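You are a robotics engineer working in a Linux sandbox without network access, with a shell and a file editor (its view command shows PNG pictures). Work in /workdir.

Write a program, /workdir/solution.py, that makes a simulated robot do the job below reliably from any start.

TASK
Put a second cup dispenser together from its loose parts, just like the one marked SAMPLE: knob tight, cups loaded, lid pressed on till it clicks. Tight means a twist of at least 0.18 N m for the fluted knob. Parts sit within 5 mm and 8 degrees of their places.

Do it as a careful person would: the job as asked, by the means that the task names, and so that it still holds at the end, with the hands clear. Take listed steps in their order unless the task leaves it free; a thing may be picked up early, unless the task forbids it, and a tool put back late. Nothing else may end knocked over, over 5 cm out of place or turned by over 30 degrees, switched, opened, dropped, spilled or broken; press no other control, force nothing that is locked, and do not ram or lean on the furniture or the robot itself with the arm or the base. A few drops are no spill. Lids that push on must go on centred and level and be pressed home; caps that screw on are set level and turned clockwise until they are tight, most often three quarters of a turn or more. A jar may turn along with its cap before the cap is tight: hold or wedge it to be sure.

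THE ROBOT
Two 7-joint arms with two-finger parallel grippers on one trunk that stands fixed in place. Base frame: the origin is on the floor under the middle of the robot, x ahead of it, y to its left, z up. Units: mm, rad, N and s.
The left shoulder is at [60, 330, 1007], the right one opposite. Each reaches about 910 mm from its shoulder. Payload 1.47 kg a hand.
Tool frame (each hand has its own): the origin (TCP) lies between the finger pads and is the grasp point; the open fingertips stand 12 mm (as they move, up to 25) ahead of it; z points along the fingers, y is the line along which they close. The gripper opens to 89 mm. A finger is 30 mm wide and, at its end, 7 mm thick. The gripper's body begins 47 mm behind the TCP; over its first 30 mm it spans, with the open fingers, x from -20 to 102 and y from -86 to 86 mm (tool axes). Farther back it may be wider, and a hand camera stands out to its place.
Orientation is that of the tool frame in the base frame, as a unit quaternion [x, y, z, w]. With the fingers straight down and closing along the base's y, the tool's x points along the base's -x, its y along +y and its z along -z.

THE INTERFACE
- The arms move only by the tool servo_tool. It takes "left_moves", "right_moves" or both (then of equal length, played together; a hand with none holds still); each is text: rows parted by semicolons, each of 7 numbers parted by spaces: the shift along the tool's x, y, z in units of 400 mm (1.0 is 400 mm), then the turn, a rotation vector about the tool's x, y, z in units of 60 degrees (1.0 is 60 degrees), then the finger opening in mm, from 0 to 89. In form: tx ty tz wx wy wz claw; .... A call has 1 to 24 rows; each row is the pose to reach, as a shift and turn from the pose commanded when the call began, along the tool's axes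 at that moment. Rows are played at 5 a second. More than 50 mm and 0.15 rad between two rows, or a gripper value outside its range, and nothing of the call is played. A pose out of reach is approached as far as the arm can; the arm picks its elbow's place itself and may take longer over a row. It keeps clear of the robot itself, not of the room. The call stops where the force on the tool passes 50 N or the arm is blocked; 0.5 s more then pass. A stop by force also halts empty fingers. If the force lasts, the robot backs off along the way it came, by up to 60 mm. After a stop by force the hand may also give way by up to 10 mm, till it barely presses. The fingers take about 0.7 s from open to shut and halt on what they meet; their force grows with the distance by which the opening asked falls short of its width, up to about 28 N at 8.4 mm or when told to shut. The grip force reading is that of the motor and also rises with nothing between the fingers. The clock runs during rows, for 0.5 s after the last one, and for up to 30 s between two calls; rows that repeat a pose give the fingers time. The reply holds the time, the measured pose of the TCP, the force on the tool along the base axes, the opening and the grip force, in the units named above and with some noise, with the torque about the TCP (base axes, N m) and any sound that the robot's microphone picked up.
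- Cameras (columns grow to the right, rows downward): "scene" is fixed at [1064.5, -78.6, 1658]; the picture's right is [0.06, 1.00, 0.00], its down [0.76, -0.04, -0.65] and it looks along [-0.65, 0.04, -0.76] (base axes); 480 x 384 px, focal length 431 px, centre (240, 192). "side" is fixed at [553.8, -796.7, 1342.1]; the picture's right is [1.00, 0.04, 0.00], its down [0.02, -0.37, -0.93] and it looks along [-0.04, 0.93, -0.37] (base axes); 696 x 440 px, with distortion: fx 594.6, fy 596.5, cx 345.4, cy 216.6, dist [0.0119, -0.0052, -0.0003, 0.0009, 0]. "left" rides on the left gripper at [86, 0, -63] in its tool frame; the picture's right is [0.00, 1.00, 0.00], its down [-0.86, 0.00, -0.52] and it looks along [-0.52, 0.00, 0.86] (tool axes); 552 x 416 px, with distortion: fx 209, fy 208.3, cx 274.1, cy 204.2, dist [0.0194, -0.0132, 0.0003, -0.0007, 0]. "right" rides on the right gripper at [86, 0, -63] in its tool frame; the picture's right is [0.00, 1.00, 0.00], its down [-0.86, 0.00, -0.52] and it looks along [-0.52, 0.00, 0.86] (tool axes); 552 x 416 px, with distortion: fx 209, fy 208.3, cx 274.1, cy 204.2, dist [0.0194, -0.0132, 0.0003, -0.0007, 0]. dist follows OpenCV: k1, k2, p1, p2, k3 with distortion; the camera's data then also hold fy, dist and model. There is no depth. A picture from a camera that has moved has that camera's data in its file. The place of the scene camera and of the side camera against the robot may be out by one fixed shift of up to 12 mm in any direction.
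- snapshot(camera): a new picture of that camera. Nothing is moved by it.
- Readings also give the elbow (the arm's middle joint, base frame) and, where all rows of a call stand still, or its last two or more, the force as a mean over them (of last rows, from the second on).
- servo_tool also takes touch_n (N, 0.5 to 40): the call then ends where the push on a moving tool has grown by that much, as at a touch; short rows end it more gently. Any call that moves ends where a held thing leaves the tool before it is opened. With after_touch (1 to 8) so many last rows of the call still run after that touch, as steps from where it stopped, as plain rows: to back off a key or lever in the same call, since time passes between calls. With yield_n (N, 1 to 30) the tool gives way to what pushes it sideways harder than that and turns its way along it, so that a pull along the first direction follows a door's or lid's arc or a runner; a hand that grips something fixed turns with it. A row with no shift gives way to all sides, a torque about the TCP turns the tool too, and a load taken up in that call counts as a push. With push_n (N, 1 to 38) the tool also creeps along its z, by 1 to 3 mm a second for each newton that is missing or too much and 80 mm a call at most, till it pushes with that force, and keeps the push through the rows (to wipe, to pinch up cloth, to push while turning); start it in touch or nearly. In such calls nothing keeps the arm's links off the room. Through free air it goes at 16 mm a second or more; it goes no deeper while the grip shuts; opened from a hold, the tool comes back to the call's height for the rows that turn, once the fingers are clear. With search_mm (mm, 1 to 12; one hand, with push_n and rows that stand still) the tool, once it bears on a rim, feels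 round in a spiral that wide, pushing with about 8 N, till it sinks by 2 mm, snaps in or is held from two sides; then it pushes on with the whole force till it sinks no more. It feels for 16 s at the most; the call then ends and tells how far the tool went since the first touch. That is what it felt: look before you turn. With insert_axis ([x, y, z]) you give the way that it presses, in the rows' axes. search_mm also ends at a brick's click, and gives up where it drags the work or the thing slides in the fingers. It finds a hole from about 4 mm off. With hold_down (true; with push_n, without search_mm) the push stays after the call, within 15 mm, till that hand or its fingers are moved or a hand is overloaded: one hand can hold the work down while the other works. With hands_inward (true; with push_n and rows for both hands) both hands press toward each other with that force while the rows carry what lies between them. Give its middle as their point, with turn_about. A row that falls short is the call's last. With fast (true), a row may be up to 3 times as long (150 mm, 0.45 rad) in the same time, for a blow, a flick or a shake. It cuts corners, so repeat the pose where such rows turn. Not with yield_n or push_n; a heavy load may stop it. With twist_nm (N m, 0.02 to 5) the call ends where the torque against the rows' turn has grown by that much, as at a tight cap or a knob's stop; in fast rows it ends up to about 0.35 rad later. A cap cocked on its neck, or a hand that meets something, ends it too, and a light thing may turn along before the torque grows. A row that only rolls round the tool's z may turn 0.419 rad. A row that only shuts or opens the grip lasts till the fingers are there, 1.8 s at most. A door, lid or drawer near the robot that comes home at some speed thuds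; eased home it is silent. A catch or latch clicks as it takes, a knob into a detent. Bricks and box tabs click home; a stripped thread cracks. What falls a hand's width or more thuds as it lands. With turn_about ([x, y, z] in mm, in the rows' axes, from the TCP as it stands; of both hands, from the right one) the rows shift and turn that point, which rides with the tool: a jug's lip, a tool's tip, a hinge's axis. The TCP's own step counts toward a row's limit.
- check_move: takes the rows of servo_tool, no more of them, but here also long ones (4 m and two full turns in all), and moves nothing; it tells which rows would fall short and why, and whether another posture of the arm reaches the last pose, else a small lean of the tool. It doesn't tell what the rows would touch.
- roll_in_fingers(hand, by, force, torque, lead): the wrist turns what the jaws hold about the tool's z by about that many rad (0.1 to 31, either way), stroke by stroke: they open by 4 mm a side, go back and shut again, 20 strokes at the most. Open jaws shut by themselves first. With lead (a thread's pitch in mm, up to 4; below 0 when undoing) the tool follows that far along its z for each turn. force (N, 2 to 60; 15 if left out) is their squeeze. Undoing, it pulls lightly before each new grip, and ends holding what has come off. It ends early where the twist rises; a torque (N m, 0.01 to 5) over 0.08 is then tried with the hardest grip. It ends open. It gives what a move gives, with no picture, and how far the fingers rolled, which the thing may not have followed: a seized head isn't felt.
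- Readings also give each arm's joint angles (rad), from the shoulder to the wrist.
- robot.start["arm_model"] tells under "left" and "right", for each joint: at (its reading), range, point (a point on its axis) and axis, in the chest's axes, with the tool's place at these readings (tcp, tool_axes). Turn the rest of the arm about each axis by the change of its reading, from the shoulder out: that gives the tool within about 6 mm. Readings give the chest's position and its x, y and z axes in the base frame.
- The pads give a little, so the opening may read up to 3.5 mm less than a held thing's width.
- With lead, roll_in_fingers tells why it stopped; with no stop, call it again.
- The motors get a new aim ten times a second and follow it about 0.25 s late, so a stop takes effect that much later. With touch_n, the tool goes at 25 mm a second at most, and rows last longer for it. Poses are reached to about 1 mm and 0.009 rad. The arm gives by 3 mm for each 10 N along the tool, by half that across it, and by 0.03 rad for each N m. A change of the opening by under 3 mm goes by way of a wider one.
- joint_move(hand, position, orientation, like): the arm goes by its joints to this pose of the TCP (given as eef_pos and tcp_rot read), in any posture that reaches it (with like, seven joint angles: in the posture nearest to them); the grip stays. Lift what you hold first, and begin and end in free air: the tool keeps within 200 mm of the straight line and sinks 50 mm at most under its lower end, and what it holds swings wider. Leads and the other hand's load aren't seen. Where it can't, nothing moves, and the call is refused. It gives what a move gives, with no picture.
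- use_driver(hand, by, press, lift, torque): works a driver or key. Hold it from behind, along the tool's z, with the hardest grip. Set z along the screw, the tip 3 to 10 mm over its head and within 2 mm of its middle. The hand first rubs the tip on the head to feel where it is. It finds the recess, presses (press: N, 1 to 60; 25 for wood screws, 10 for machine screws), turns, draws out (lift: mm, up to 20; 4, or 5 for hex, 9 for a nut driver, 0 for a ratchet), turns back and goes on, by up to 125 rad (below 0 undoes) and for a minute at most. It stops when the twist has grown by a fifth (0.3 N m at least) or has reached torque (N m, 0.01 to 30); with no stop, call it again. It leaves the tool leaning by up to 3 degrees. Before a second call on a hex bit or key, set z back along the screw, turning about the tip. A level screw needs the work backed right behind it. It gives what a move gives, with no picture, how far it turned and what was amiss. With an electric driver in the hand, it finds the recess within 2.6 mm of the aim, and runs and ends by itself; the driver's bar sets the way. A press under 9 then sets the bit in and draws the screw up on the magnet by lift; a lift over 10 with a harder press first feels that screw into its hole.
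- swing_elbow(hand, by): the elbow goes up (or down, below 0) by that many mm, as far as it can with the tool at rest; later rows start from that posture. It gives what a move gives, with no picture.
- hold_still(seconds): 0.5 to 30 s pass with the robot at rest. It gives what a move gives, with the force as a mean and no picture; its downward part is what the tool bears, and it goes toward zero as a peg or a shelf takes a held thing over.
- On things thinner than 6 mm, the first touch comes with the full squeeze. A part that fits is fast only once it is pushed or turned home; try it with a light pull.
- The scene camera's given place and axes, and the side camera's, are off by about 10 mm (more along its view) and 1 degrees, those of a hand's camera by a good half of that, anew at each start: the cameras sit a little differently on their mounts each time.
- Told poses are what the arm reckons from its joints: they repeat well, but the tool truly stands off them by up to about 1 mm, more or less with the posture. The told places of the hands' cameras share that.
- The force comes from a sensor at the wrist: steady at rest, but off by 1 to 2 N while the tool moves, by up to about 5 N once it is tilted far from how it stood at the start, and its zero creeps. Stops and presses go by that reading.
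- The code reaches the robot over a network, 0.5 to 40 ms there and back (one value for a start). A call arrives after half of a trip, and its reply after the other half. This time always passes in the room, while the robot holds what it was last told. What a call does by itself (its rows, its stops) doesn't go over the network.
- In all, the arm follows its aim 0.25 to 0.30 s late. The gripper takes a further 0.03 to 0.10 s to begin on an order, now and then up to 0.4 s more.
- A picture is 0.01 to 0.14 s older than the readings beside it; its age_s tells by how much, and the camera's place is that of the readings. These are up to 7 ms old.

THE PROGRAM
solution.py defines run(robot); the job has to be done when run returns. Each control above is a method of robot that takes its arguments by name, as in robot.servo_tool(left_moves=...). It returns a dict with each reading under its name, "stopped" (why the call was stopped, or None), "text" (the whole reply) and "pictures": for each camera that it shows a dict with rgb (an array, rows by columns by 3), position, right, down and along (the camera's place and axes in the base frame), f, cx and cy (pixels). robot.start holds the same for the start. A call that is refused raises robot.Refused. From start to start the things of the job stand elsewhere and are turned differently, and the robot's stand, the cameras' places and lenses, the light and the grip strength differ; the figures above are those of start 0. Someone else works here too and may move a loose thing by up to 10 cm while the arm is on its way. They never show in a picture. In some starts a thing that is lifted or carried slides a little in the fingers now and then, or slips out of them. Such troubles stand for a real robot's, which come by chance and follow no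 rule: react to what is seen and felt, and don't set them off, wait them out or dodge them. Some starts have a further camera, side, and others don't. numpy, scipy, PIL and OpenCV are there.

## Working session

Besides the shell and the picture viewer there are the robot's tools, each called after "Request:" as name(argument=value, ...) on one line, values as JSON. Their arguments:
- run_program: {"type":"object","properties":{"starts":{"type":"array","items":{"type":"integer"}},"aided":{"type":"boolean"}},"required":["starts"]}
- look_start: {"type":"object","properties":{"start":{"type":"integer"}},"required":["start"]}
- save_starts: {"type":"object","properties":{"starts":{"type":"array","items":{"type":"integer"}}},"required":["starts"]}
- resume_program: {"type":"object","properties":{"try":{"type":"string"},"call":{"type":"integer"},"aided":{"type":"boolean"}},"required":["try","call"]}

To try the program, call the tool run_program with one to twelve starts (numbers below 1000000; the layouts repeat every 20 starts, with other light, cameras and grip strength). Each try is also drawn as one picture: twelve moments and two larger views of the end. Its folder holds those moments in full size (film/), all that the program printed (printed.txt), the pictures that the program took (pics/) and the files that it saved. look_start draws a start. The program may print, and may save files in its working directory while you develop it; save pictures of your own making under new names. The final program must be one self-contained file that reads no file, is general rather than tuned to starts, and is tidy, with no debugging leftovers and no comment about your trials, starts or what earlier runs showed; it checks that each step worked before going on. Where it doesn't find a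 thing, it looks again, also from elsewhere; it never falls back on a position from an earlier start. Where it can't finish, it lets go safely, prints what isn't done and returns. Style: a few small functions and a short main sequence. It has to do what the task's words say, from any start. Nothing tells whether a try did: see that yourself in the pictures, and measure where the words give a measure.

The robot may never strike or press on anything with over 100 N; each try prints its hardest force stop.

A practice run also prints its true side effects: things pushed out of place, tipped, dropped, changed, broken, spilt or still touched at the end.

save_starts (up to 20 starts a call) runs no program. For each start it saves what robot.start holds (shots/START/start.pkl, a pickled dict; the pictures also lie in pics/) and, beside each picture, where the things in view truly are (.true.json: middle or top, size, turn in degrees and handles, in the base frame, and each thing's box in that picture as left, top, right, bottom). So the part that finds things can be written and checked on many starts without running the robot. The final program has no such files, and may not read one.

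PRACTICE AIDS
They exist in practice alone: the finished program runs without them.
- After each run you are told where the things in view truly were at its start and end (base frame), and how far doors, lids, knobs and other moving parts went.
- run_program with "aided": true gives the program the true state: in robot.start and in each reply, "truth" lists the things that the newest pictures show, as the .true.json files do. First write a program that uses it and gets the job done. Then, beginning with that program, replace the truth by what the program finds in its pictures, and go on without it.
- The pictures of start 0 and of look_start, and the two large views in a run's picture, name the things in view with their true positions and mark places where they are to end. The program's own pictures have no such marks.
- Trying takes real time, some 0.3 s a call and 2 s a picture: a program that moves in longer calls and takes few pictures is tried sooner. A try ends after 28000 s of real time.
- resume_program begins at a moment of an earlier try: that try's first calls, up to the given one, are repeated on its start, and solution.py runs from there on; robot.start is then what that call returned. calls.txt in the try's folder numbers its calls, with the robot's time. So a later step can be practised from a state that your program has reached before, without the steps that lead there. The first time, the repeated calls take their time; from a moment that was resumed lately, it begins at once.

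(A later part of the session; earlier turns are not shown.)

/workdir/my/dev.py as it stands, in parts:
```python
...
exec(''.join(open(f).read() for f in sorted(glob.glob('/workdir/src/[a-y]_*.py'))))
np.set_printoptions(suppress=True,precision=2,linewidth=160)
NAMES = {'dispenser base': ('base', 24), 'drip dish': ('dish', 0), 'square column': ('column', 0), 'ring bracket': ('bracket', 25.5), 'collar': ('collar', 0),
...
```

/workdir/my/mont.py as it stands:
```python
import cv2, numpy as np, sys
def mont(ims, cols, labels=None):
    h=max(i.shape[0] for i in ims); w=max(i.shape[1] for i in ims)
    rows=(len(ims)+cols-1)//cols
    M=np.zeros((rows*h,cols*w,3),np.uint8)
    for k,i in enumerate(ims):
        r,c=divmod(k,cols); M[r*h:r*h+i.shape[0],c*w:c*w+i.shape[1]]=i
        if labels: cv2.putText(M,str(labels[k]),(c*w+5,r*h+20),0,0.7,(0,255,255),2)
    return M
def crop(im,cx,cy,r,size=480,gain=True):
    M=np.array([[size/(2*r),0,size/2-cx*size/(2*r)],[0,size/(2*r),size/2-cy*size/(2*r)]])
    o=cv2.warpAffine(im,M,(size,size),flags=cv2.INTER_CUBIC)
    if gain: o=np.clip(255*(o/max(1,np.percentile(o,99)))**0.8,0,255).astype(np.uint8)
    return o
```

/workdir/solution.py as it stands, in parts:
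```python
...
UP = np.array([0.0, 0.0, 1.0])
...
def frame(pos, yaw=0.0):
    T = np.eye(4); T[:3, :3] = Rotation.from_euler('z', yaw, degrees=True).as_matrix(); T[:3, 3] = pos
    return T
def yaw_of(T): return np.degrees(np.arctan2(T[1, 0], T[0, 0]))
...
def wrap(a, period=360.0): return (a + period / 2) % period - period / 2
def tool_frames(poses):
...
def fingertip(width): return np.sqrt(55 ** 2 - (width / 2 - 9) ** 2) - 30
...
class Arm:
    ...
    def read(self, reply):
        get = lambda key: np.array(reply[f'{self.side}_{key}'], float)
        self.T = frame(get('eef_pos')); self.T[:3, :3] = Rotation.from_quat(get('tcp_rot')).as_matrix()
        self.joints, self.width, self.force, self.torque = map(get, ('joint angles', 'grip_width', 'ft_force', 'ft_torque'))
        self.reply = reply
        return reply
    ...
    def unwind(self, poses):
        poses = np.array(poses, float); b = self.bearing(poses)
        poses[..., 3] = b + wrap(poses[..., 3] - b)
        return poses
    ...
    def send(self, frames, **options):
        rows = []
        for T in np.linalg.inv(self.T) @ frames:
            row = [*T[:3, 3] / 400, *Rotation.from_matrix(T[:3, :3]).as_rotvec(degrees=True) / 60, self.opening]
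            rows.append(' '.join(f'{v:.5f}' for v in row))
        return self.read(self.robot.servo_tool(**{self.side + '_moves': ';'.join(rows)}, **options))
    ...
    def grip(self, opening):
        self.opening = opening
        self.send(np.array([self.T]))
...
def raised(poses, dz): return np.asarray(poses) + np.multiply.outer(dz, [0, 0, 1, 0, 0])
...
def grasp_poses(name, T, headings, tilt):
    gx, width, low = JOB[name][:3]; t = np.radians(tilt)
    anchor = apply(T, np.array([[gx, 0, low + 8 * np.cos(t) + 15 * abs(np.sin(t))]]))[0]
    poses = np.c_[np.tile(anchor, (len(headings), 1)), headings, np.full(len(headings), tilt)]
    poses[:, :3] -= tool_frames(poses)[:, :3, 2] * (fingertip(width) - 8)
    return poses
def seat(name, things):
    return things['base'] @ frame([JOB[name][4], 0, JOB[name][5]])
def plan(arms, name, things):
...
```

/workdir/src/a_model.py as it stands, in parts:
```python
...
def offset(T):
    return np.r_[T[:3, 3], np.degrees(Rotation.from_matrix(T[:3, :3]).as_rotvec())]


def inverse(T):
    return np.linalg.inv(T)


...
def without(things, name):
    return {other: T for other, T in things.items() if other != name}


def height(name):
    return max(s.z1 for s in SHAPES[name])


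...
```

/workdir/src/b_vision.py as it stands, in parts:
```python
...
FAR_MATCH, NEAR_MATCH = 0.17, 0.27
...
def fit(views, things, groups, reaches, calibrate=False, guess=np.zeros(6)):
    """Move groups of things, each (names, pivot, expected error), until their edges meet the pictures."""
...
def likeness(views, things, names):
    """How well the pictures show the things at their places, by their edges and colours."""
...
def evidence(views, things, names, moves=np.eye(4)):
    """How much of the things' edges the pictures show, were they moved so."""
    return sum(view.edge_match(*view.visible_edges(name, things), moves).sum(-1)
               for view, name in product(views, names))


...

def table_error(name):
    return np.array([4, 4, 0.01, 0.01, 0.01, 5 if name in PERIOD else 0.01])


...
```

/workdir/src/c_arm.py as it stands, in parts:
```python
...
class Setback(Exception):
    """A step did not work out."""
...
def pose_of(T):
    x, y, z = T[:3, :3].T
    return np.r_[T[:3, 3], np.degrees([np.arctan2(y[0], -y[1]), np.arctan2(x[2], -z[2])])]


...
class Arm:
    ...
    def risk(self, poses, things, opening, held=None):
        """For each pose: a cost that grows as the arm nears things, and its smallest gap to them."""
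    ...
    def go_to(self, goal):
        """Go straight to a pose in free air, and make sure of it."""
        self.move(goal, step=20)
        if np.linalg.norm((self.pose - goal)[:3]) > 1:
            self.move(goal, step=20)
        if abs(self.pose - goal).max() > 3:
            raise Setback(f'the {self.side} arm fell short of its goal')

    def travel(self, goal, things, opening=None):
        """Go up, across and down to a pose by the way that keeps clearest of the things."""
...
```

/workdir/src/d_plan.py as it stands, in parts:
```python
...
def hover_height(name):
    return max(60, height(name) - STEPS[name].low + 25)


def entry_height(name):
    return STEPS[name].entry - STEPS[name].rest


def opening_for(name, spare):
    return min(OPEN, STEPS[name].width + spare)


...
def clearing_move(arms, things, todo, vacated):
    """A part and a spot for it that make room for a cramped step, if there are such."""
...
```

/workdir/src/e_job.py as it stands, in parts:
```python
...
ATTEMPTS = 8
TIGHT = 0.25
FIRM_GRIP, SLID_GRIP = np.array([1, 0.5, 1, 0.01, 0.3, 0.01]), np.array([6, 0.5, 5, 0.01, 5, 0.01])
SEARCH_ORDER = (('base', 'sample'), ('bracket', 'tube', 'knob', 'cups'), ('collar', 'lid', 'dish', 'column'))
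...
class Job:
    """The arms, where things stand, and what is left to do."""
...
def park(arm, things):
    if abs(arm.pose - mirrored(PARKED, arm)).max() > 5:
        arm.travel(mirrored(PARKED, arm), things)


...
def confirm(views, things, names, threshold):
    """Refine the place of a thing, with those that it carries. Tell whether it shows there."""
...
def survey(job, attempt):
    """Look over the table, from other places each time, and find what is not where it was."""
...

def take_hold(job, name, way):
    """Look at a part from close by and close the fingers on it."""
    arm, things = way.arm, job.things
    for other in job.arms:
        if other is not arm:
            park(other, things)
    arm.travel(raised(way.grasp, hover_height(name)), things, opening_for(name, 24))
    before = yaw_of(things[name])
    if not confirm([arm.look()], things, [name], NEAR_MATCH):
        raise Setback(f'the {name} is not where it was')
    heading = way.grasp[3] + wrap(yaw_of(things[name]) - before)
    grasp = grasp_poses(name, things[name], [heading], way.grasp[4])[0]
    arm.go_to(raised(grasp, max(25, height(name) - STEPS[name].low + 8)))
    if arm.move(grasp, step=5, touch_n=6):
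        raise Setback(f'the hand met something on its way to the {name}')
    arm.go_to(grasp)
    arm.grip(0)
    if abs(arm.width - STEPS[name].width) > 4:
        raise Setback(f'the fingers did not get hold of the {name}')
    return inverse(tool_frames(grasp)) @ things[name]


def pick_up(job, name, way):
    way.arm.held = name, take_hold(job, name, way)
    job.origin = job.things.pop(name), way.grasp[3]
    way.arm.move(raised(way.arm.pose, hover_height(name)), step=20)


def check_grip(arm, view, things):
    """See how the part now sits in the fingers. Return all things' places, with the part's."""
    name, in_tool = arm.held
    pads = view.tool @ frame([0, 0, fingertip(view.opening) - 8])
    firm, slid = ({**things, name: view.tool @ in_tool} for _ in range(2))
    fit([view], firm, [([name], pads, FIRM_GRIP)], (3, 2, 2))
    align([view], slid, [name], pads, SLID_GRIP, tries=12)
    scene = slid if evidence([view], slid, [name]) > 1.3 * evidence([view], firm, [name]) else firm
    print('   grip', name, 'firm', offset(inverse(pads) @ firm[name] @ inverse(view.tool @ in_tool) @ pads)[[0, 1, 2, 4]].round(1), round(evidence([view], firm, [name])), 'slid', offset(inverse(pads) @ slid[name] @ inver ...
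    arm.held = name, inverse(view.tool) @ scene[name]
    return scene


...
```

```bash
cd /workdir && python - <<'EOF'
import re
s=open('src/e_job.py').read()
head=s[:s.index('def take_hold')]
tail='''def take_hold(job, name, way):
    """Look at a part from close by and close the fingers on it."""
    arm, things = way.arm, job.things
    for other in job.arms:
        if other is not arm:
            park(other, things)
    arm.travel(raised(way.grasp, hover_height(name)), things, opening_for(name, 24))
    before = yaw_of(things[name])
    if not confirm([arm.look()], things, [name], NEAR_MATCH):
        raise Setback(f'the {name} is not where it was')
    heading = way.grasp[3] + wrap(yaw_of(things[name]) - before)
    grasp = grasp_poses(name, things[name], [heading], way.grasp[4])[0]
    arm.go_to(raised(grasp, max(25, height(name) - STEPS[name].low + 8)))
    if arm.move(grasp, step=5, touch_n=6):
        raise Setback(f'the hand met something on its way to the {name}')
    arm.go_to(grasp)
    arm.grip(0)
    if abs(arm.width - STEPS[name].width) > 4:
        raise Setback(f'the fingers did not get hold of the {name}')
    return inverse(tool_frames(grasp)) @ things[name]


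def pick_up(job, name, way):
    way.arm.held = name, take_hold(job, name, way)
    job.origin = job.things.pop(name), way.grasp[3]
    way.arm.move(raised(way.arm.pose, hover_height(name)), step=20)


def check_grip(arm, view, things):
    """See how the part now sits in the fingers. Return all things' places, with the part's."""
    name, in_tool = arm.held
    pads = view.tool @ frame([0, 0, fingertip(view.opening) - 8])
    firm, slid = ({**things, name: view.tool @ in_tool} for _ in range(2))
    fit([view], firm, [([name], pads, FIRM_GRIP)], (3, 2, 2))
    align([view], slid, [name], pads, SLID_GRIP, tries=12)
    scene = slid if evidence([view], slid, [name]) > 1.3 * evidence([view], firm, [name]) else firm
    note('grip', name, *[x for s in (firm, slid) for x in (offset(inverse(pads) @ s[name] @ inverse(view.tool @ in_tool) @ pads)[[0, 1, 2, 4]].round(1), round(evidence([view], s, [name])))], 'SLID' * (scene is slid))  # DEV
    arm.held = name, inverse(view.tool) @ scene[name]
    return scene


def holding_pose(arm, target, heading):
    """The pose near this heading that sets the held part upright on the target."""
    name, in_tool = arm.held
    yaw = heading + yaw_of(tool_frames([0, 0, 0, 0, arm.pose[4]]) @ in_tool)
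    if name in PERIOD:
        yaw += wrap(yaw_of(target) - yaw, PERIOD[name])
    return arm.unwind(pose_of(frame(target[:3, 3], yaw * UP) @ inverse(in_tool)))


def viewpoint(arm, above, things):
    """A pose above and behind the seat, from which the camera sees past the held part."""
    back = np.array([np.cos(np.radians(above[3])), np.sin(np.radians(above[3])), 0, 0, 0])
    poses = np.array([raised(above, up) - by * back for by, up in product((45, 30, 15, 0), (15, 5))])
    return poses[(arm.risk(poses, things, float(arm.width), arm.held)[0] + 10 * np.arange(len(poses))).argmin()]


def aim(job, arm, name, heading):
    """Carry the part over its seat, measuring both. Return the pose at which it will rest there."""
    things, on, clear = job.things, STEPS[name].on, entry_height(name) + 12
    above = raised(holding_pose(arm, seat(name, things, 'rest'), heading), clear)
    arm.travel(viewpoint(arm, above, things), things)
    view = arm.look()
    scene = check_grip(arm, view, things)
    if not confirm([view], scene, job.assembly, NEAR_MATCH / 2):
        raise Setback('the base is not where it was')
    things.update(without(scene, name))
    fit([view], scene, [([on], scene[on], table_error(on, 1.5, 1.5))], (2, 1.5, 1.5))
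    target = scene[on] @ inverse(things[on]) @ seat(name, things, 'rest')
    arm.go_to(raised(holding_pose(arm, target, heading), clear))
    check_grip(arm, arm.look(), things)
    note('target', name, target[:3, 3].round(1), round(yaw_of(target), 1), 'base', things['base'][:3, 3].round(1), round(yaw_of(things['base']), 1))  # DEV
    return holding_pose(arm, target, heading)


def press(arm, force, **options):
    """Push straight down, then take the load off again. Return what was heard."""
    free = arm.force
    reply = arm.send([arm.T] * 8, push_n=force, insert_axis=list(-arm.T[2, :3]), **options)
    arm.send([arm.T @ frame((arm.force - free) @ arm.T[:3, :3] * [0.15, 0.15, 0.3])] * 2)
    return reply.get('heard') or ''


def lower(arm, depth):
    """Go straight down toward a height, and a little farther, until the part touches."""
    arm.move(raised(arm.pose, depth - 5 - arm.pose[2]), step=4, touch_n=6)


def insert(job, arm, name, heading):
    """Lower the held part into its seat. If it catches on the rim, aim again and feel for the way in."""
    for feel in (False, True, True):
        pose = aim(job, arm, name, heading)
        inside = pose[2] + min(5, entry_height(name) / 2)
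        arm.go_to(raised(pose, entry_height(name) + 5))
        lower(arm, pose[2])
        if feel and arm.pose[2] > inside:
            press(arm, 8, search_mm=4)
            lower(arm, pose[2])
        if arm.pose[2] < inside:
            return
        arm.move(raised(pose, entry_height(name) + 12), step=10)
    raise Setback(f'the {name} does not go in')


def release(arm, name):
    arm.held = None
    arm.grip(opening_for(name, 14))
    arm.move(raised(arm.pose, hover_height(name)), step=20)


def set_down(job, arm, spot, heading):
    name = arm.held[0]
    arm.travel(raised(holding_pose(arm, spot, heading), hover_height(name)), job.things)
    check_grip(arm, arm.look(), job.things)
    pose = holding_pose(arm, spot, heading)
    arm.go_to(raised(pose, 15))
    lower(arm, pose[2])
    job.things[name] = frame(spot[:3, 3], yaw_of(arm.T @ arm.held[1]) * UP)
    release(arm, name)


def tighten(arm, knob, travel):
    """Run the knob down its thread stroke by stroke, then turn it in small steps until it is tight."""
    axis, start = frame(knob[:3, 3]), arm.T

    def turned(angles, depth):
        return [axis @ frame(-UP * depth, -UP * angle) @ inverse(axis) @ start for angle in angles]

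    for stroke in range(32):
        depth = np.clip(PITCH * stroke * STROKE / 360, 0, travel)
        arm.send(turned([0, 0, 0], depth))
        free = arm.torque[2]
        if arm.send(turned(np.linspace(0, STROKE, 13)[1:], depth), twist_nm=0.12)['stopped']:
            break
        arm.grip(opening_for('knob', 15))
        arm.send(turned([*np.linspace(STROKE, 0, 6)[1:], 0], depth), fast=True)
        arm.grip(0)
    else:
        raise Setback('the knob does not take the thread')
    highest = 0
    for angle in wrap(pose_of(start)[3] - arm.pose[3]) + np.arange(3, 50, 3):
        arm.send(turned([angle] * 3, depth))
        twist = arm.torque[2] - free
        if twist > TIGHT or highest > max(0.21, twist + 0.02):
            return
        highest = max(highest, twist)
    if highest < 0.2:
        raise Setback('the knob is not tight')


def press_home(arm, travel):
    home = arm.pose[2] - travel
    for force in (18, 24):
        if 'snap' in press(arm, force) or arm.pose[2] < home + 2:
            return
    raise Setback('the lid does not click')


def install(job, name):
    """Bring a part to its seat, unless it is there already, make it fast and check the result."""
    way, home = plan(job.arms, name, job.things), seat(name, job.things)
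    arm, seated = way.arm, np.linalg.norm((job.things[name] - home)[:3, 3]) < 10
    if not seated:
        pick_up(job, name, way)
        insert(job, arm, name, way.place[3])
        part, arm.held = arm.T @ arm.held[1], None
        job.things[name] = home = seat(name, job.things)
        job.vacated.append(job.origin[0])
    elif name in ('knob', 'lid'):
        part = take_hold(job, name, way)
        part = arm.T @ part
    else:
        return
    if name == 'knob':
        tighten(arm, part, max(0, (part - home)[2, 3]))
    if name == 'lid':
        press_home(arm, (part - home)[2, 3])
    release(arm, name)
    view = arm.look()
    if not confirm([view], job.things, job.assembly + [name], 0) or likeness([view], job.things, [name]) < 0.1:
        raise Setback(f'the {name} does not show in its place')
    note('done', name, round(likeness([view], job.things, [name]), 2))  # DEV


def make_room(job):
    move = clearing_move(job.arms, job.things, job.todo, job.vacated)
    if move:
        name, spot = move
        way = plan(job.arms, name, job.things, spot)
        pick_up(job, name, way)
        set_down(job, way.arm, spot, way.place[3])


def let_go(job):
    """Put back what a hand holds, and bring the hands clear."""
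    for arm in job.arms:
        if arm.held:
            set_down(job, arm, *job.origin)
        if arm.opening < arm.width:
            arm.grip(min(OPEN, arm.width + 14))
        park(arm, job.things)


def run(robot):
    job = Job(robot)
    for attempt in range(ATTEMPTS + 1):
        try:
            if attempt:
                let_go(job)
            if job.todo and attempt < ATTEMPTS:
                survey(job, attempt)
                while job.todo:
                    make_room(job)
                    install(job, job.todo[0])
                    job.todo.pop(0)
                let_go(job)
            break
        except (Setback, robot.Refused) as setback:
            print('Setback:', setback)
            note('SETBACK', setback)  # DEV
    print('Not done: ' + ', '.join(job.todo) if job.todo else 'The dispenser is assembled.')
'''
head=head.replace("TIGHT = 0.25\n","PITCH, TIGHT = 1.0, 0.25\n")
open('src/e_job.py','w').write(head+tail)
s=open('src/b_vision.py').read()
s=s.replace('''def table_error(name):
    return np.array([4, 4, 0.01, 0.01, 0.01, 5 if name in PERIOD else 0.01])''','''def table_error(name, shift=4, turn=5):
    """The expected error in the place of a thing that stands upright at a known height."""
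    return np.array([shift, shift, 0.01, 0.01, 0.01, turn if name in PERIOD else 0.01])''')
open('src/b_vision.py','w').write(s)
EOF
cat > src/z_dev.py <<'EOF'


# ================================================================ development wrapper
import pickle, time, traceback
np.set_printoptions(suppress=True, precision=2, linewidth=200)
NAMES = {'dispenser base': ('base', 24), 'drip dish': ('dish', 0), 'square column': ('column', 0), 'ring bracket': ('bracket', 25.5), 'collar': ('collar', 0),
  'clear tube': ('tube', 0), 'cup stack': ('cups', 0), 'fluted knob': ('knob', 0), 'dispenser lid': ('lid', 0), 'sample cup dispenser': ('sample', 23)}
D = dict(log=[], lines=[], job=None, call=0, t0=time.time(), truth=None)
def true_things(truth):
    out = {}
    for t in truth or []:
        if t['name'] in NAMES:
            n, off = NAMES[t['name']]
            out[n] = frame([*t['centre'][:2], t['foot_top_z'][0]], UP*(t['yaw'] + 90)) @ frame([-off, 0, 0])
    return out
def note(*a):
    D['lines'].append(f"{D['call']:3d} {time.time()-D['t0']:4.0f} " + ' '.join(map(str, a)))
    open('dev.txt', 'a').write(D['lines'][-1] + '\n')
def errors(names=None):
    tr, th = true_things(D['truth']), D['job'].things
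    return ' '.join(f"{n}:{(th[n]-tr[n])[:3,3].round(1)}" + (f"{wrap(yaw_of(th[n])-yaw_of(tr[n]),PERIOD[n]):.1f}" if n in PERIOD else '') for n in (names or th) if n in tr and n in th)
class Spy:
    def __init__(s, robot): s.r, s.start, s.Refused = robot, robot.start, robot.Refused
    def snapshot(s, **k):
        r = s.r.snapshot(**k); D['call'] += 1; D['truth'] = r.get('truth'); D['pic'] = r['pictures'][k['camera']]
        return r
    def __getattr__(s, name):
        def f(**k):
            r = getattr(s.r, name)(**k); D['call'] += 1
            side = k.get('hand') or ('left' if 'left_moves' in k else 'right')
            T = frame(np.array(r[side + '_eef_pos']), np.degrees(Rotation.from_quat(r[side + '_tcp_rot']).as_rotvec()))
            n = k.get(side + '_moves', '').count(';') + 1
            opts = {a: b for a, b in k.items() if not a.endswith('moves') and a != 'insert_axis'}
            note('     ', side[0], f"t={r['time_s']} n={n}", pose_of(T).round(1), 'F', r[side + '_ft_force'], 'Tz', r[side + '_ft_torque'][2], 'w', r[side + '_grip_width'], opts or '', r['stopped'] or '', r.get('heard') or '')
            return r
        return f
_look = Arm.look
def look(arm):
    v = _look(arm); j = D['job']
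    pic = dict(D['pic']); pic['rgb'] = cv2.imencode('.png', np.asarray(pic['rgb']))[1]
    D['log'].append(dict(call=D['call'], cam=arm.side, pic=pic, T=arm.T, width=arm.width, mount=arm.mount, camera=arm.camera, held=arm.held, things=dict(j.things), todo=list(j.todo), truth=D['truth']))
    if arm.held and D['truth']:
        tr = true_things(D['truth']); n = arm.held[0]
        if n in tr: note('look, held', n, 'true-est', (tr[n] - arm.T @ arm.held[1])[:3, 3].round(1))
    return v
Arm.look = look
_init = Job.__init__
def init(s, robot): _init(s, robot); D['job'] = s
Job.__init__ = init
def spy(name, after):
    f = globals()[name]
    def g(*a, **k):
        r = f(*a, **k); after(r, *a, **k); return r
    globals()[name] = g
_align = align
def align(views, things, names, pivot, error, tries=1):
    before = things[names[0]]; r = _align(views, things, names, pivot, error, tries)
    if tries == 4:
        tr = true_things(D['truth']).get(names[0])
        note('confirm', names[0], len(names), f'like {r:.2f} moved', offset(inverse(before) @ things[names[0]])[[0, 1, 5]].round(1), *(['err', (things[names[0]] - tr)[:2, 3].round(1)] if tr is not None else []))
    return r
spy('survey', lambda r, job, a: note('survey', errors() or {n: T[:2, 3].round().tolist() for n, T in job.things.items()}, [offset(a.mount).round(1) for a in job.arms]))
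_take = take_hold
def take_hold(job, name, way):
    note('TAKE', name, way.arm.side, way.grasp.round(), way.place.round(), 'gap', round(way.gap, 1), 'cost', round(way.cost)); return _take(job, name, way)
spy('clearing_move', lambda r, *a: r and note('CLEAR', r[0], r[1][:2, 3].round()))
_run = run
def run(robot):
    try: _run(Spy(robot))
    except Exception: traceback.print_exc(); note(traceback.format_exc())
    pickle.dump(D['log'], open('log.pkl', 'wb'))
    print('\n'.join(l for l in D['lines'] if 'SLID' in l or 'CLEAR' in l or 'thud' in l or 'Traceback' in l), '\nreal s', round(time.time() - D['t0']), 'cpu', round(time.process_time()), 'calls', D['call'])
EOF
cat > build.sh <<'EOF'
#!/bin/bash
# usage: build.sh dev|final
cd /workdir
if [ "$1" = dev ]; then cat src/[a-z]_*.py > solution.py; else cat src/[a-y]_*.py | grep -v '# DEV$' > solution.py; fi
python -c "import ast;ast.parse(open('solution.py').read())" && wc -l solution.py
EOF
chmod +x build.sh; ./build.sh dev; sed -i 's/^np.set_printoptions/note=print\nnp.set_printoptions/' my/dev.py; cat /tmp/a.txt /tmp/b.txt
```

```text
1113 solution.py
20 74 
21 76  coll 0.27/0.22 0.9
22 76 
23 79 
24 75 
25 73 
26 72 
27 70  dish 0.34/0.27 1.4 coll 0.23/0.20 2.1 samp 0.20/0.05 2.9
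28 62  dish 0.34/0.29 1.1
30 76 
31 78  samp 0.23/0.09 2.7
32 76  dish 0.34/0.27 0.7 coll 0.26/0.21 1.1
33 78  dish 0.32/0.27 0.8
34 77  coll 0.26/0.22 0.9
35 73  samp 0.24/0.04 3.9
36 73  coll 0.23/0.20 1.5
37 71 
38 59  dish 0.33/0.26 0.3 coll 0.25/0.20 1.3
```

Request:
run_program(starts=[43], aided=true)

```text
start 43: the program ran to its end; ended at 561 s after 306 calls; force stops 0; side effects: none; picture: runs/012_start43/film.png
truly, at the start (base frame, mm): dispenser base middle [537.0, 28.0, 930.0], turned -45.0 degrees; drip dish middle [431.0, -35.0, 909.0], turned -36.0 degrees; square column middle [612.0, 107.0, 981.0], turned -76.0 degrees; ring bracket middle [591.0, -100.0, 912.0], turned -48.0 degrees; collar middle [384.0, 173.0, 917.0], turned 50.0 degrees; clear tube middle [694.0, 65.0, 937.0], turned 171.0 degrees; cup stack middle [732.0, -191.0, 968.0], turned 168.0 degrees; fluted knob middle [656.0, -25.0, 908.0], turned 12.0 degrees; dispenser lid middle [342.0, 84.0, 915.0], turned 122.0 degrees; sample cup dispenser middle [537.0, 233.0, 1031.0], turned 10.0 degrees
truly, at the end (base frame, mm): dispenser base middle [537.0, 29.0, 930.0], turned -45.0 degrees; drip dish middle [521.0, 12.0, 925.0], turned -36.0 degrees; square column middle [571.0, 62.0, 997.0], turned -45.0 degrees; ring bracket middle [538.0, 29.0, 1055.0], turned -45.0 degrees; collar middle [519.0, 11.0, 1060.0], turned 35.0 degrees; clear tube middle [518.0, 12.0, 1102.0], turned 170.0 degrees; cup stack middle [518.0, 11.0, 1066.0], turned -179.0 degrees; fluted knob middle [571.0, 62.0, 1075.0], turned 1.0 degrees; dispenser lid middle [518.0, 12.0, 1147.0], turned 120.0 degrees; sample cup dispenser middle [537.0, 233.0, 1031.0], turned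 10.0 degrees; gift bag cord middle [679.0, 521.0, 1276.0]
truly, parts that move: scanner power key slides from 0 (shut) to 2 (open) mm: -0 at the start, -0 to -0 on the way, -0 at the end; scan key slides from 0 (shut) to 2 (open) mm: -0 at the start, -0 to -0 on the way, -0 at the end; blank ticket holder slides from 0 (shut) to 1533 (open) mm: 0 at the start, 0 to 0 on the way, 0 at the end
Setback: the fingers did not get hold of the lid
The dispenser is assembled.
 54  236 grip bracket [ 0.2  0.2 -0.7 -0.1] 67 [ 2.5 -0.1 -2.7  0.5] 97 SLID 
real s 1009 cpu 117 calls 306
```

View /workdir/runs/012_start43/film.png

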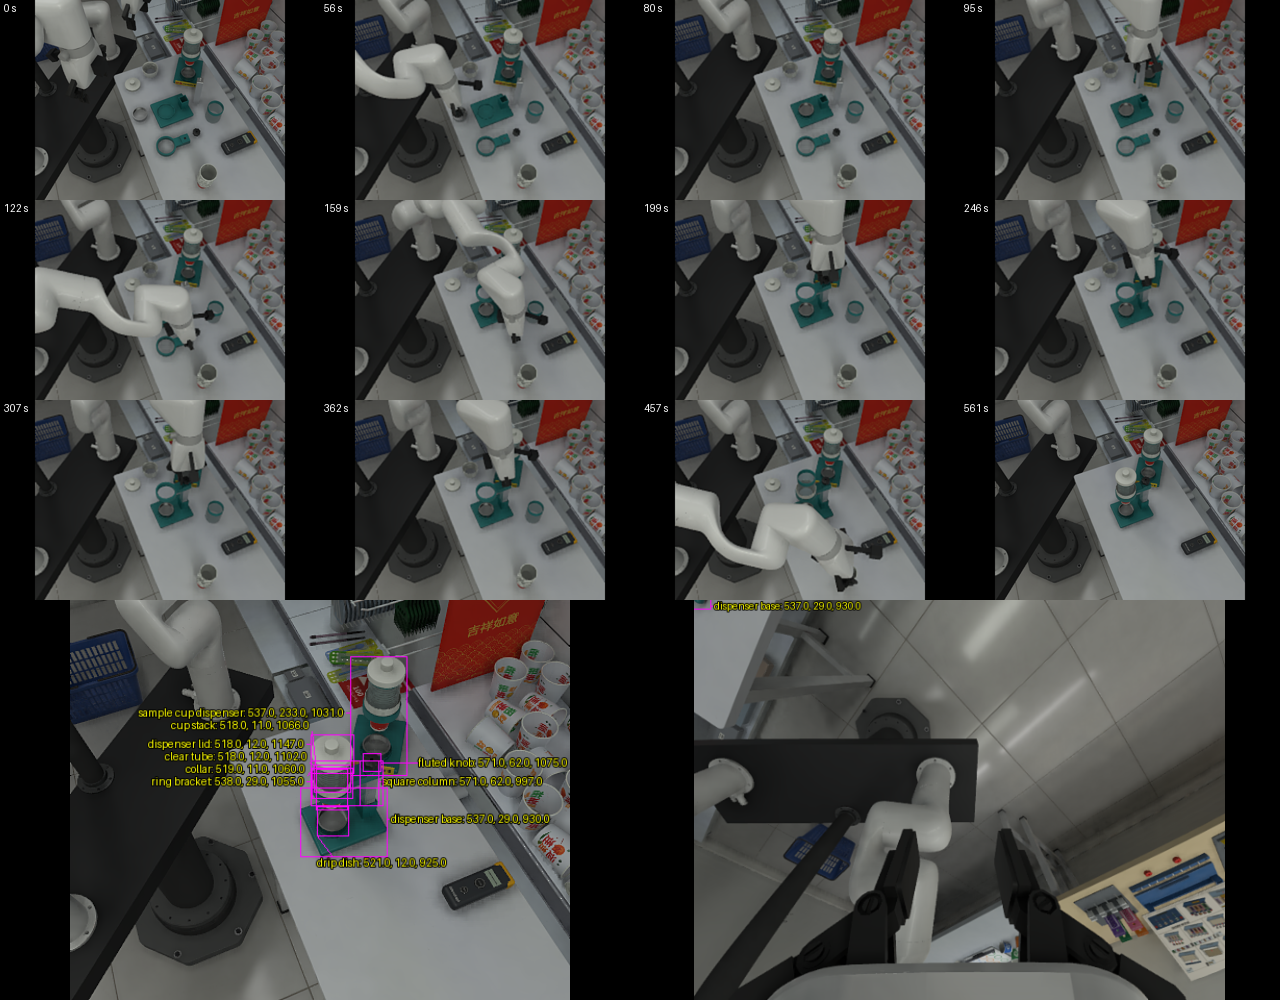

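```bash
cd /workdir; tail -12 /tmp/a.txt; tail -11 /tmp/b.txt; grep -v ' t=' runs/012_start43/dev.txt
```

```text
28 62  dish 0.34/0.29 1.1
29 57  coll 0.24/0.21 0.3
base good 0.32 0.26 bad 0.18 0.23 err 0.7 1.2 yaw 0.5
dish good 0.36 0.33 bad 0.26 0.29 err 1.0 1.4 yaw 0.0
column good 0.49 0.42 bad 0.17 0.33 err 0.7 1.7 yaw 1.4
bracket good 0.44 0.33 bad 0.1 0.18 err 0.8 1.5 yaw 0.5
knob good 0.55 0.45 bad 0.14 0.18 err 0.6 1.4 yaw 0.0
collar good 0.25 0.23 bad 0.19 0.22 err 0.9 2.1 yaw 0.0
tube good 0.45 0.29 bad 0.02 0.08 err 0.9 1.9 yaw 0.0
cups good 0.36 0.29 bad 0.12 0.24 err 0.6 1.8 yaw 0.0
lid good 0.53 0.5 bad 0.23 0.26 err 0.7 1.6 yaw 0.0
sample good 0.3 0.2 bad 0.08 0.12 err 0.8 2.9 yaw 2.5
39 58 
base good 0.34 0.28 bad 0.18 0.23 err 0.8 1.3 yaw 0.6
dish good 0.37 0.32 bad 0.25 0.27 err 0.6 1.0 yaw 0.0
column good 0.49 0.45 bad 0.18 0.28 err 0.6 1.0 yaw 1.7
bracket good 0.45 0.29 bad 0.09 0.13 err 0.9 1.6 yaw 0.6
knob good 0.54 0.35 bad 0.12 0.14 err 0.9 1.3 yaw 0.0
collar good 0.27 0.23 bad 0.2 0.22 err 0.9 1.9 yaw 0.0
tube good 0.44 0.32 bad 0.02 0.07 err 1.3 2.0 yaw 0.0
cups good 0.36 0.31 bad 0.12 0.18 err 0.8 1.8 yaw 0.0
lid good 0.52 0.48 bad 0.24 0.25 err 0.8 1.3 yaw 0.0
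sample good 0.28 0.23 bad 0.08 0.11 err 1.1 3.9 yaw 0.9
 10   89 survey base:[ 1.4  1.  -0. ]0.3 sample:[3.  0.4 0. ]-0.1 knob:[ 1.7  0.2 -0. ] bracket:[2.  0.1 0. ]-0.1 cups:[2.7 0.  0. ] tube:[1.4 1.  0. ] lid:[ 0.9 -0.6 -0. ] column:[0.9 1.  0. ]0.3 dish:[0.6 0.  0. ] collar:[-0.1  0.5 -0. ] [array([-4.8,  9.5,  1.9,  0.4,  0. , -0.1]), array([ -0.3,  -2.6, -12.4,  -0.1,   0.3,  -0. ])]
 10   92 TAKE dish right [430. -36. 931.  30.  10.] [519.  11. 947.  30.  10.] gap 16.1 cost 17
 12  116 confirm dish 1 like 0.33 moved [ 0.1 -0.5 -0. ] err [ 0.6 -0.4]
 19  128 look, held dish true-est [-1.4 -0.3 -0.1]
 19  128 grip dish [ 0.1 -0.1 -0.8 -0.1] 136 [ 0.3 -0.1 -1.  -0.2] 141 
 19  129 confirm base 1 like 0.40 moved [ 0.  -0.2  0.4] err [1.6 0.9]
 21  134 look, held dish true-est [-1.1  0.6 -0.7]
 21  134 grip dish [ 0.1  0.  -0.1 -0. ] 150 [ 0.2  0.  -0.1 -0.1] 157 
 21  134 target dish [521.5  12.1 916. ] 45.5 base [521.6  11.9 900. ] 45.7
 26  142 confirm base 2 like 0.43 moved [ 0.3  0.2 -0.5] err [1.6 1.2]
 26  142 done dish 0.43
 26  145 TAKE column left [ 613.  108. 1030.  -76.    0.] [ 572.   63. 1046.  -45.    0.] gap 24.9 cost 14
 29  157 confirm column 1 like 0.48 moved [-1.   0.2  0.2] err [-0.1  0.9]
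 36  174 look, held column true-est [ 1.4 -1.3 -0.1]
 36  174 grip column [ 0.1 -0.1 -0.7  0.1] 173 [ 0.6 -0.1 -0.9  0.5] 179 
 36  175 confirm base 2 like 0.49 moved [-0.5 -0.2 -0.1] err [1.5 0.7]
 38  180 look, held column true-est [ 1.1  0.  -0.7]
 38  181 grip column [ 0.3 -0.  -0.2  0.1] 170 [ 0.6 -0.  -0.1  0.6] 180 
 38  181 target column [571.8  62.3 916. ] 45.2 base [521.5  11.7 900. ] 45.2
 44  198 confirm base 3 like 0.42 moved [-0.4 -0.2  0.6] err [1.3 0.3]
 44  198 done column 0.37
 44  201 TAKE bracket right [625. -71. 930.  42.  10.] [ 570.   61. 1073.   46.   10.] gap 19.0 cost 12
 47  217 confirm bracket 1 like 0.55 moved [-2.2 -0.3 -0.2] err [ 0.5 -1.6]
 54  236 look, held bracket true-est [ 0.1  0.6 -0.2]
 54  236 grip bracket [ 0.2  0.2 -0.7 -0.1] 67 [ 2.5 -0.1 -2.7  0.5] 97 SLID
 54  237 confirm base 3 like 0.48 moved [ 0.4  0.  -0.9] err [1.6 0.6]
 56  244 look, held bracket true-est [-1.5 -0.7 -3.1]
 56  245 grip bracket [ 0.1  0.  -0.   0. ] 87 [ 0.5 -0.  -0.4  0.2] 90 
 56  245 target bracket [ 521.3   11.4 1043. ] 45.0 base [521.6  11.6 900. ] 44.9
 61  262 confirm base 4 like 0.41 moved [-0.4  0.1  0.1] err [1.3 0.3]
 61  262 done bracket 0.46
 61  265 TAKE knob left [655. -26. 930.  15.  10.] [ 570.   61. 1103.   30.   10.] gap 19.3 cost 39
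 64  281 confirm knob 1 like 0.50 moved [-1.3 -0.4 -0. ] err [ 0.4 -0.2]
 72  300 look, held knob true-est [-0.2  0.4  0.5]
 72  300 grip knob [-0.2 -0.1 -0.3  0. ] 38 [-0.3 -0.  -0.5  0.5] 39 
 72  301 confirm base 4 like 0.38 moved [-0.4  0.8  0.3] err [0.4 0.6]
 74  307 look, held knob true-est [ 0.3 -0.2 -0.2]
 74  307 grip knob [ 0. -0. -0.  0.] 37 [ 0.5 -0.1 -0.6  0.2] 38 
 74  307 target knob [ 571.2   62.9 1073. ] 45.3 base [520.5  11.7 900. ] 45.3
215  734 confirm base 5 like 0.38 moved [-0.3  0.7 -0.6] err [-0.3 -0. ]
215  734 done knob 0.36
215  736 TAKE collar right [382. 170. 943.  60.  20.] [ 517.    9. 1085.   45.   20.] gap 17.6 cost 11
218  748 confirm collar 1 like 0.39 moved [ 1.7  0.  -0. ] err [1.6 0.6]
225  762 look, held collar true-est [-0.8 -0.5 -0.7]
225  763 grip collar [-0.8  0.   0.5  0.1] 301 [-1.   0.   0.6  0.5] 298 
225  764 confirm base 5 like 0.37 moved [ 0.5 -0.6 -0.2] err [ 0.5 -0.1]
227  770 look, held collar true-est [-1.4 -0.2 -0.5]
227  771 grip collar [-0.1  0.   0.1  0.1] 291 [-0.1  0.  -0.   0.4] 299 
227  771 target collar [ 520.1   11.7 1042. ] 44.4 base [520.5  11.9 900. ] 44.5
232  784 confirm base 6 like 0.41 moved [ 0.3  0.3 -0. ] err [0.5 0.3]
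232  784 done collar 0.46
232  786 TAKE tube right [692.  63. 970.  45.  20.] [ 517.    9. 1134.   44.   20.] gap 22.1 cost 8
234  793 confirm tube 1 like 0.53 moved [-1.4 -2.3  0. ] err [ 0.1 -1.2]
242  809 look, held tube true-est [-0.3  1.   0.1]
242  810 grip tube [ 0.3 -0.  -1.1  0.1] 200 [ 0.5 -0.  -1.3  0.4] 207 
242  811 confirm base 6 like 0.40 moved [-0.3 -0.6 -0.3] err [ 0.7 -0.4]
244  815 look, held tube true-est [-0.5  0.9 -1.4]
244  816 grip tube [ 0.  -0.  -0.1  0. ] 192 [ 0.1 -0.  -0.1  0. ] 191 
244  816 target tube [ 520.7   11.7 1064. ] 44.2 base [520.7  11.6 900. ] 44.2
249  828 confirm base 7 like 0.39 moved [-0.1 -0.7  0.5] err [ 1.1 -0.9]
249  828 done tube 0.45
249  830 TAKE cups right [ 728. -193. 1039.   15.   30.] [ 515.    7. 1175.   30.   30.] gap 22.0 cost 7
251  835 confirm cups 1 like 0.38 moved [-1.4 -1.  -0. ] err [ 1.3 -1. ]
258  849 look, held cups true-est [-0.9 -0.9 -1.2]
258  850 grip cups [-0.3  0.  -1.4 -0. ] 126 [-0.  -0.  -1.8 -0.2] 142 
258  851 confirm base 7 like 0.40 moved [ 0.2 -0.5  0.5] err [ 1.6 -1.1]
260  855 look, held cups true-est [-0.7  0.3 -2.6]
260  856 grip cups [ 0.3  0.  -0.3 -0. ] 134 [ 0.5 -0.  -0.5  0.1] 137 
260  856 target cups [ 522.2   10.8 1036. ] 45.2 base [521.6  10.9 900. ] 45.2
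266  875 confirm base 8 like 0.30 moved [-3.8  1.1 -0.7] err [-1.9 -3. ]
266  875 done cups 0.32
266  875 TAKE lid left [339.  88. 943. -45.  20.] [ 513.   12. 1179.  -30.   20.] gap 20.5 cost 12
269  886 confirm lid 1 like 0.67 moved [-0.3  0.6  0. ] err [0.5 0.1]
274  892 SETBACK the fingers did not get hold of the lid
285  933 confirm base 8 like 0.37 moved [3.9 0.4 0.7] err [ 0.7 -0.1]
285  933 confirm lid 1 like -0.00 moved [0.1 0.  0. ] err [-92.4   1.1]
285  935 survey base:[ 0.7 -0.1 -0. ]0.2 sample:[3.  0.4 0. ]-0.1 dish:[-0.3 -0.  -0. ] column:[0.4 1.  0. ]0.2 bracket:[0.7 1.  1. ]0.2 knob:[0.4 1.  0. ] collar:[1.7 1.  1. ] tube:[1.7 1.  1. ] cups:[ 2.7  1.  -1. ] lid:[ 0.7 -0.4 -0. ] [array([-4.8,  9.5,  1.9,  0.4,  0. , -0.1]), array([ -0.3,  -2.6, -12.4,  -0.1,   0.3,  -0. ])]
285  935 TAKE lid right [431.  80. 943.  30.  20.] [ 516.    9. 1179.   30.   20.] gap 20.5 cost 13
287  949 confirm lid 1 like 0.51 moved [ 0.9 -0.1  0. ] err [ 1.5 -0.5]
294  965 look, held lid true-est [ 0.3  0.5 -2.1]
294  966 grip lid [ 1.  -0.1  0.4  0.1] 76 [ 1.3 -0.  -0.1  0.6] 83 
294  967 confirm base 8 like 0.37 moved [-1.2  0.  -0.6] err [-0.2 -0.9]
297  975 look, held lid true-est [-0.7  0.5 -2.1]
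297  975 grip lid [ 0.1  0.  -0.1  0. ] 67 [-0.2  0.  -0.1  1.4] 72 
297  975 target lid [ 520.1   11.3 1136. ] 44.6 base [519.9  11.2 900. ] 44.6
304 1002 confirm base 9 like 0.29 moved [-0.9  0.1 -0.5] err [-0.9 -1.4]
304 1002 done lid 0.41
```

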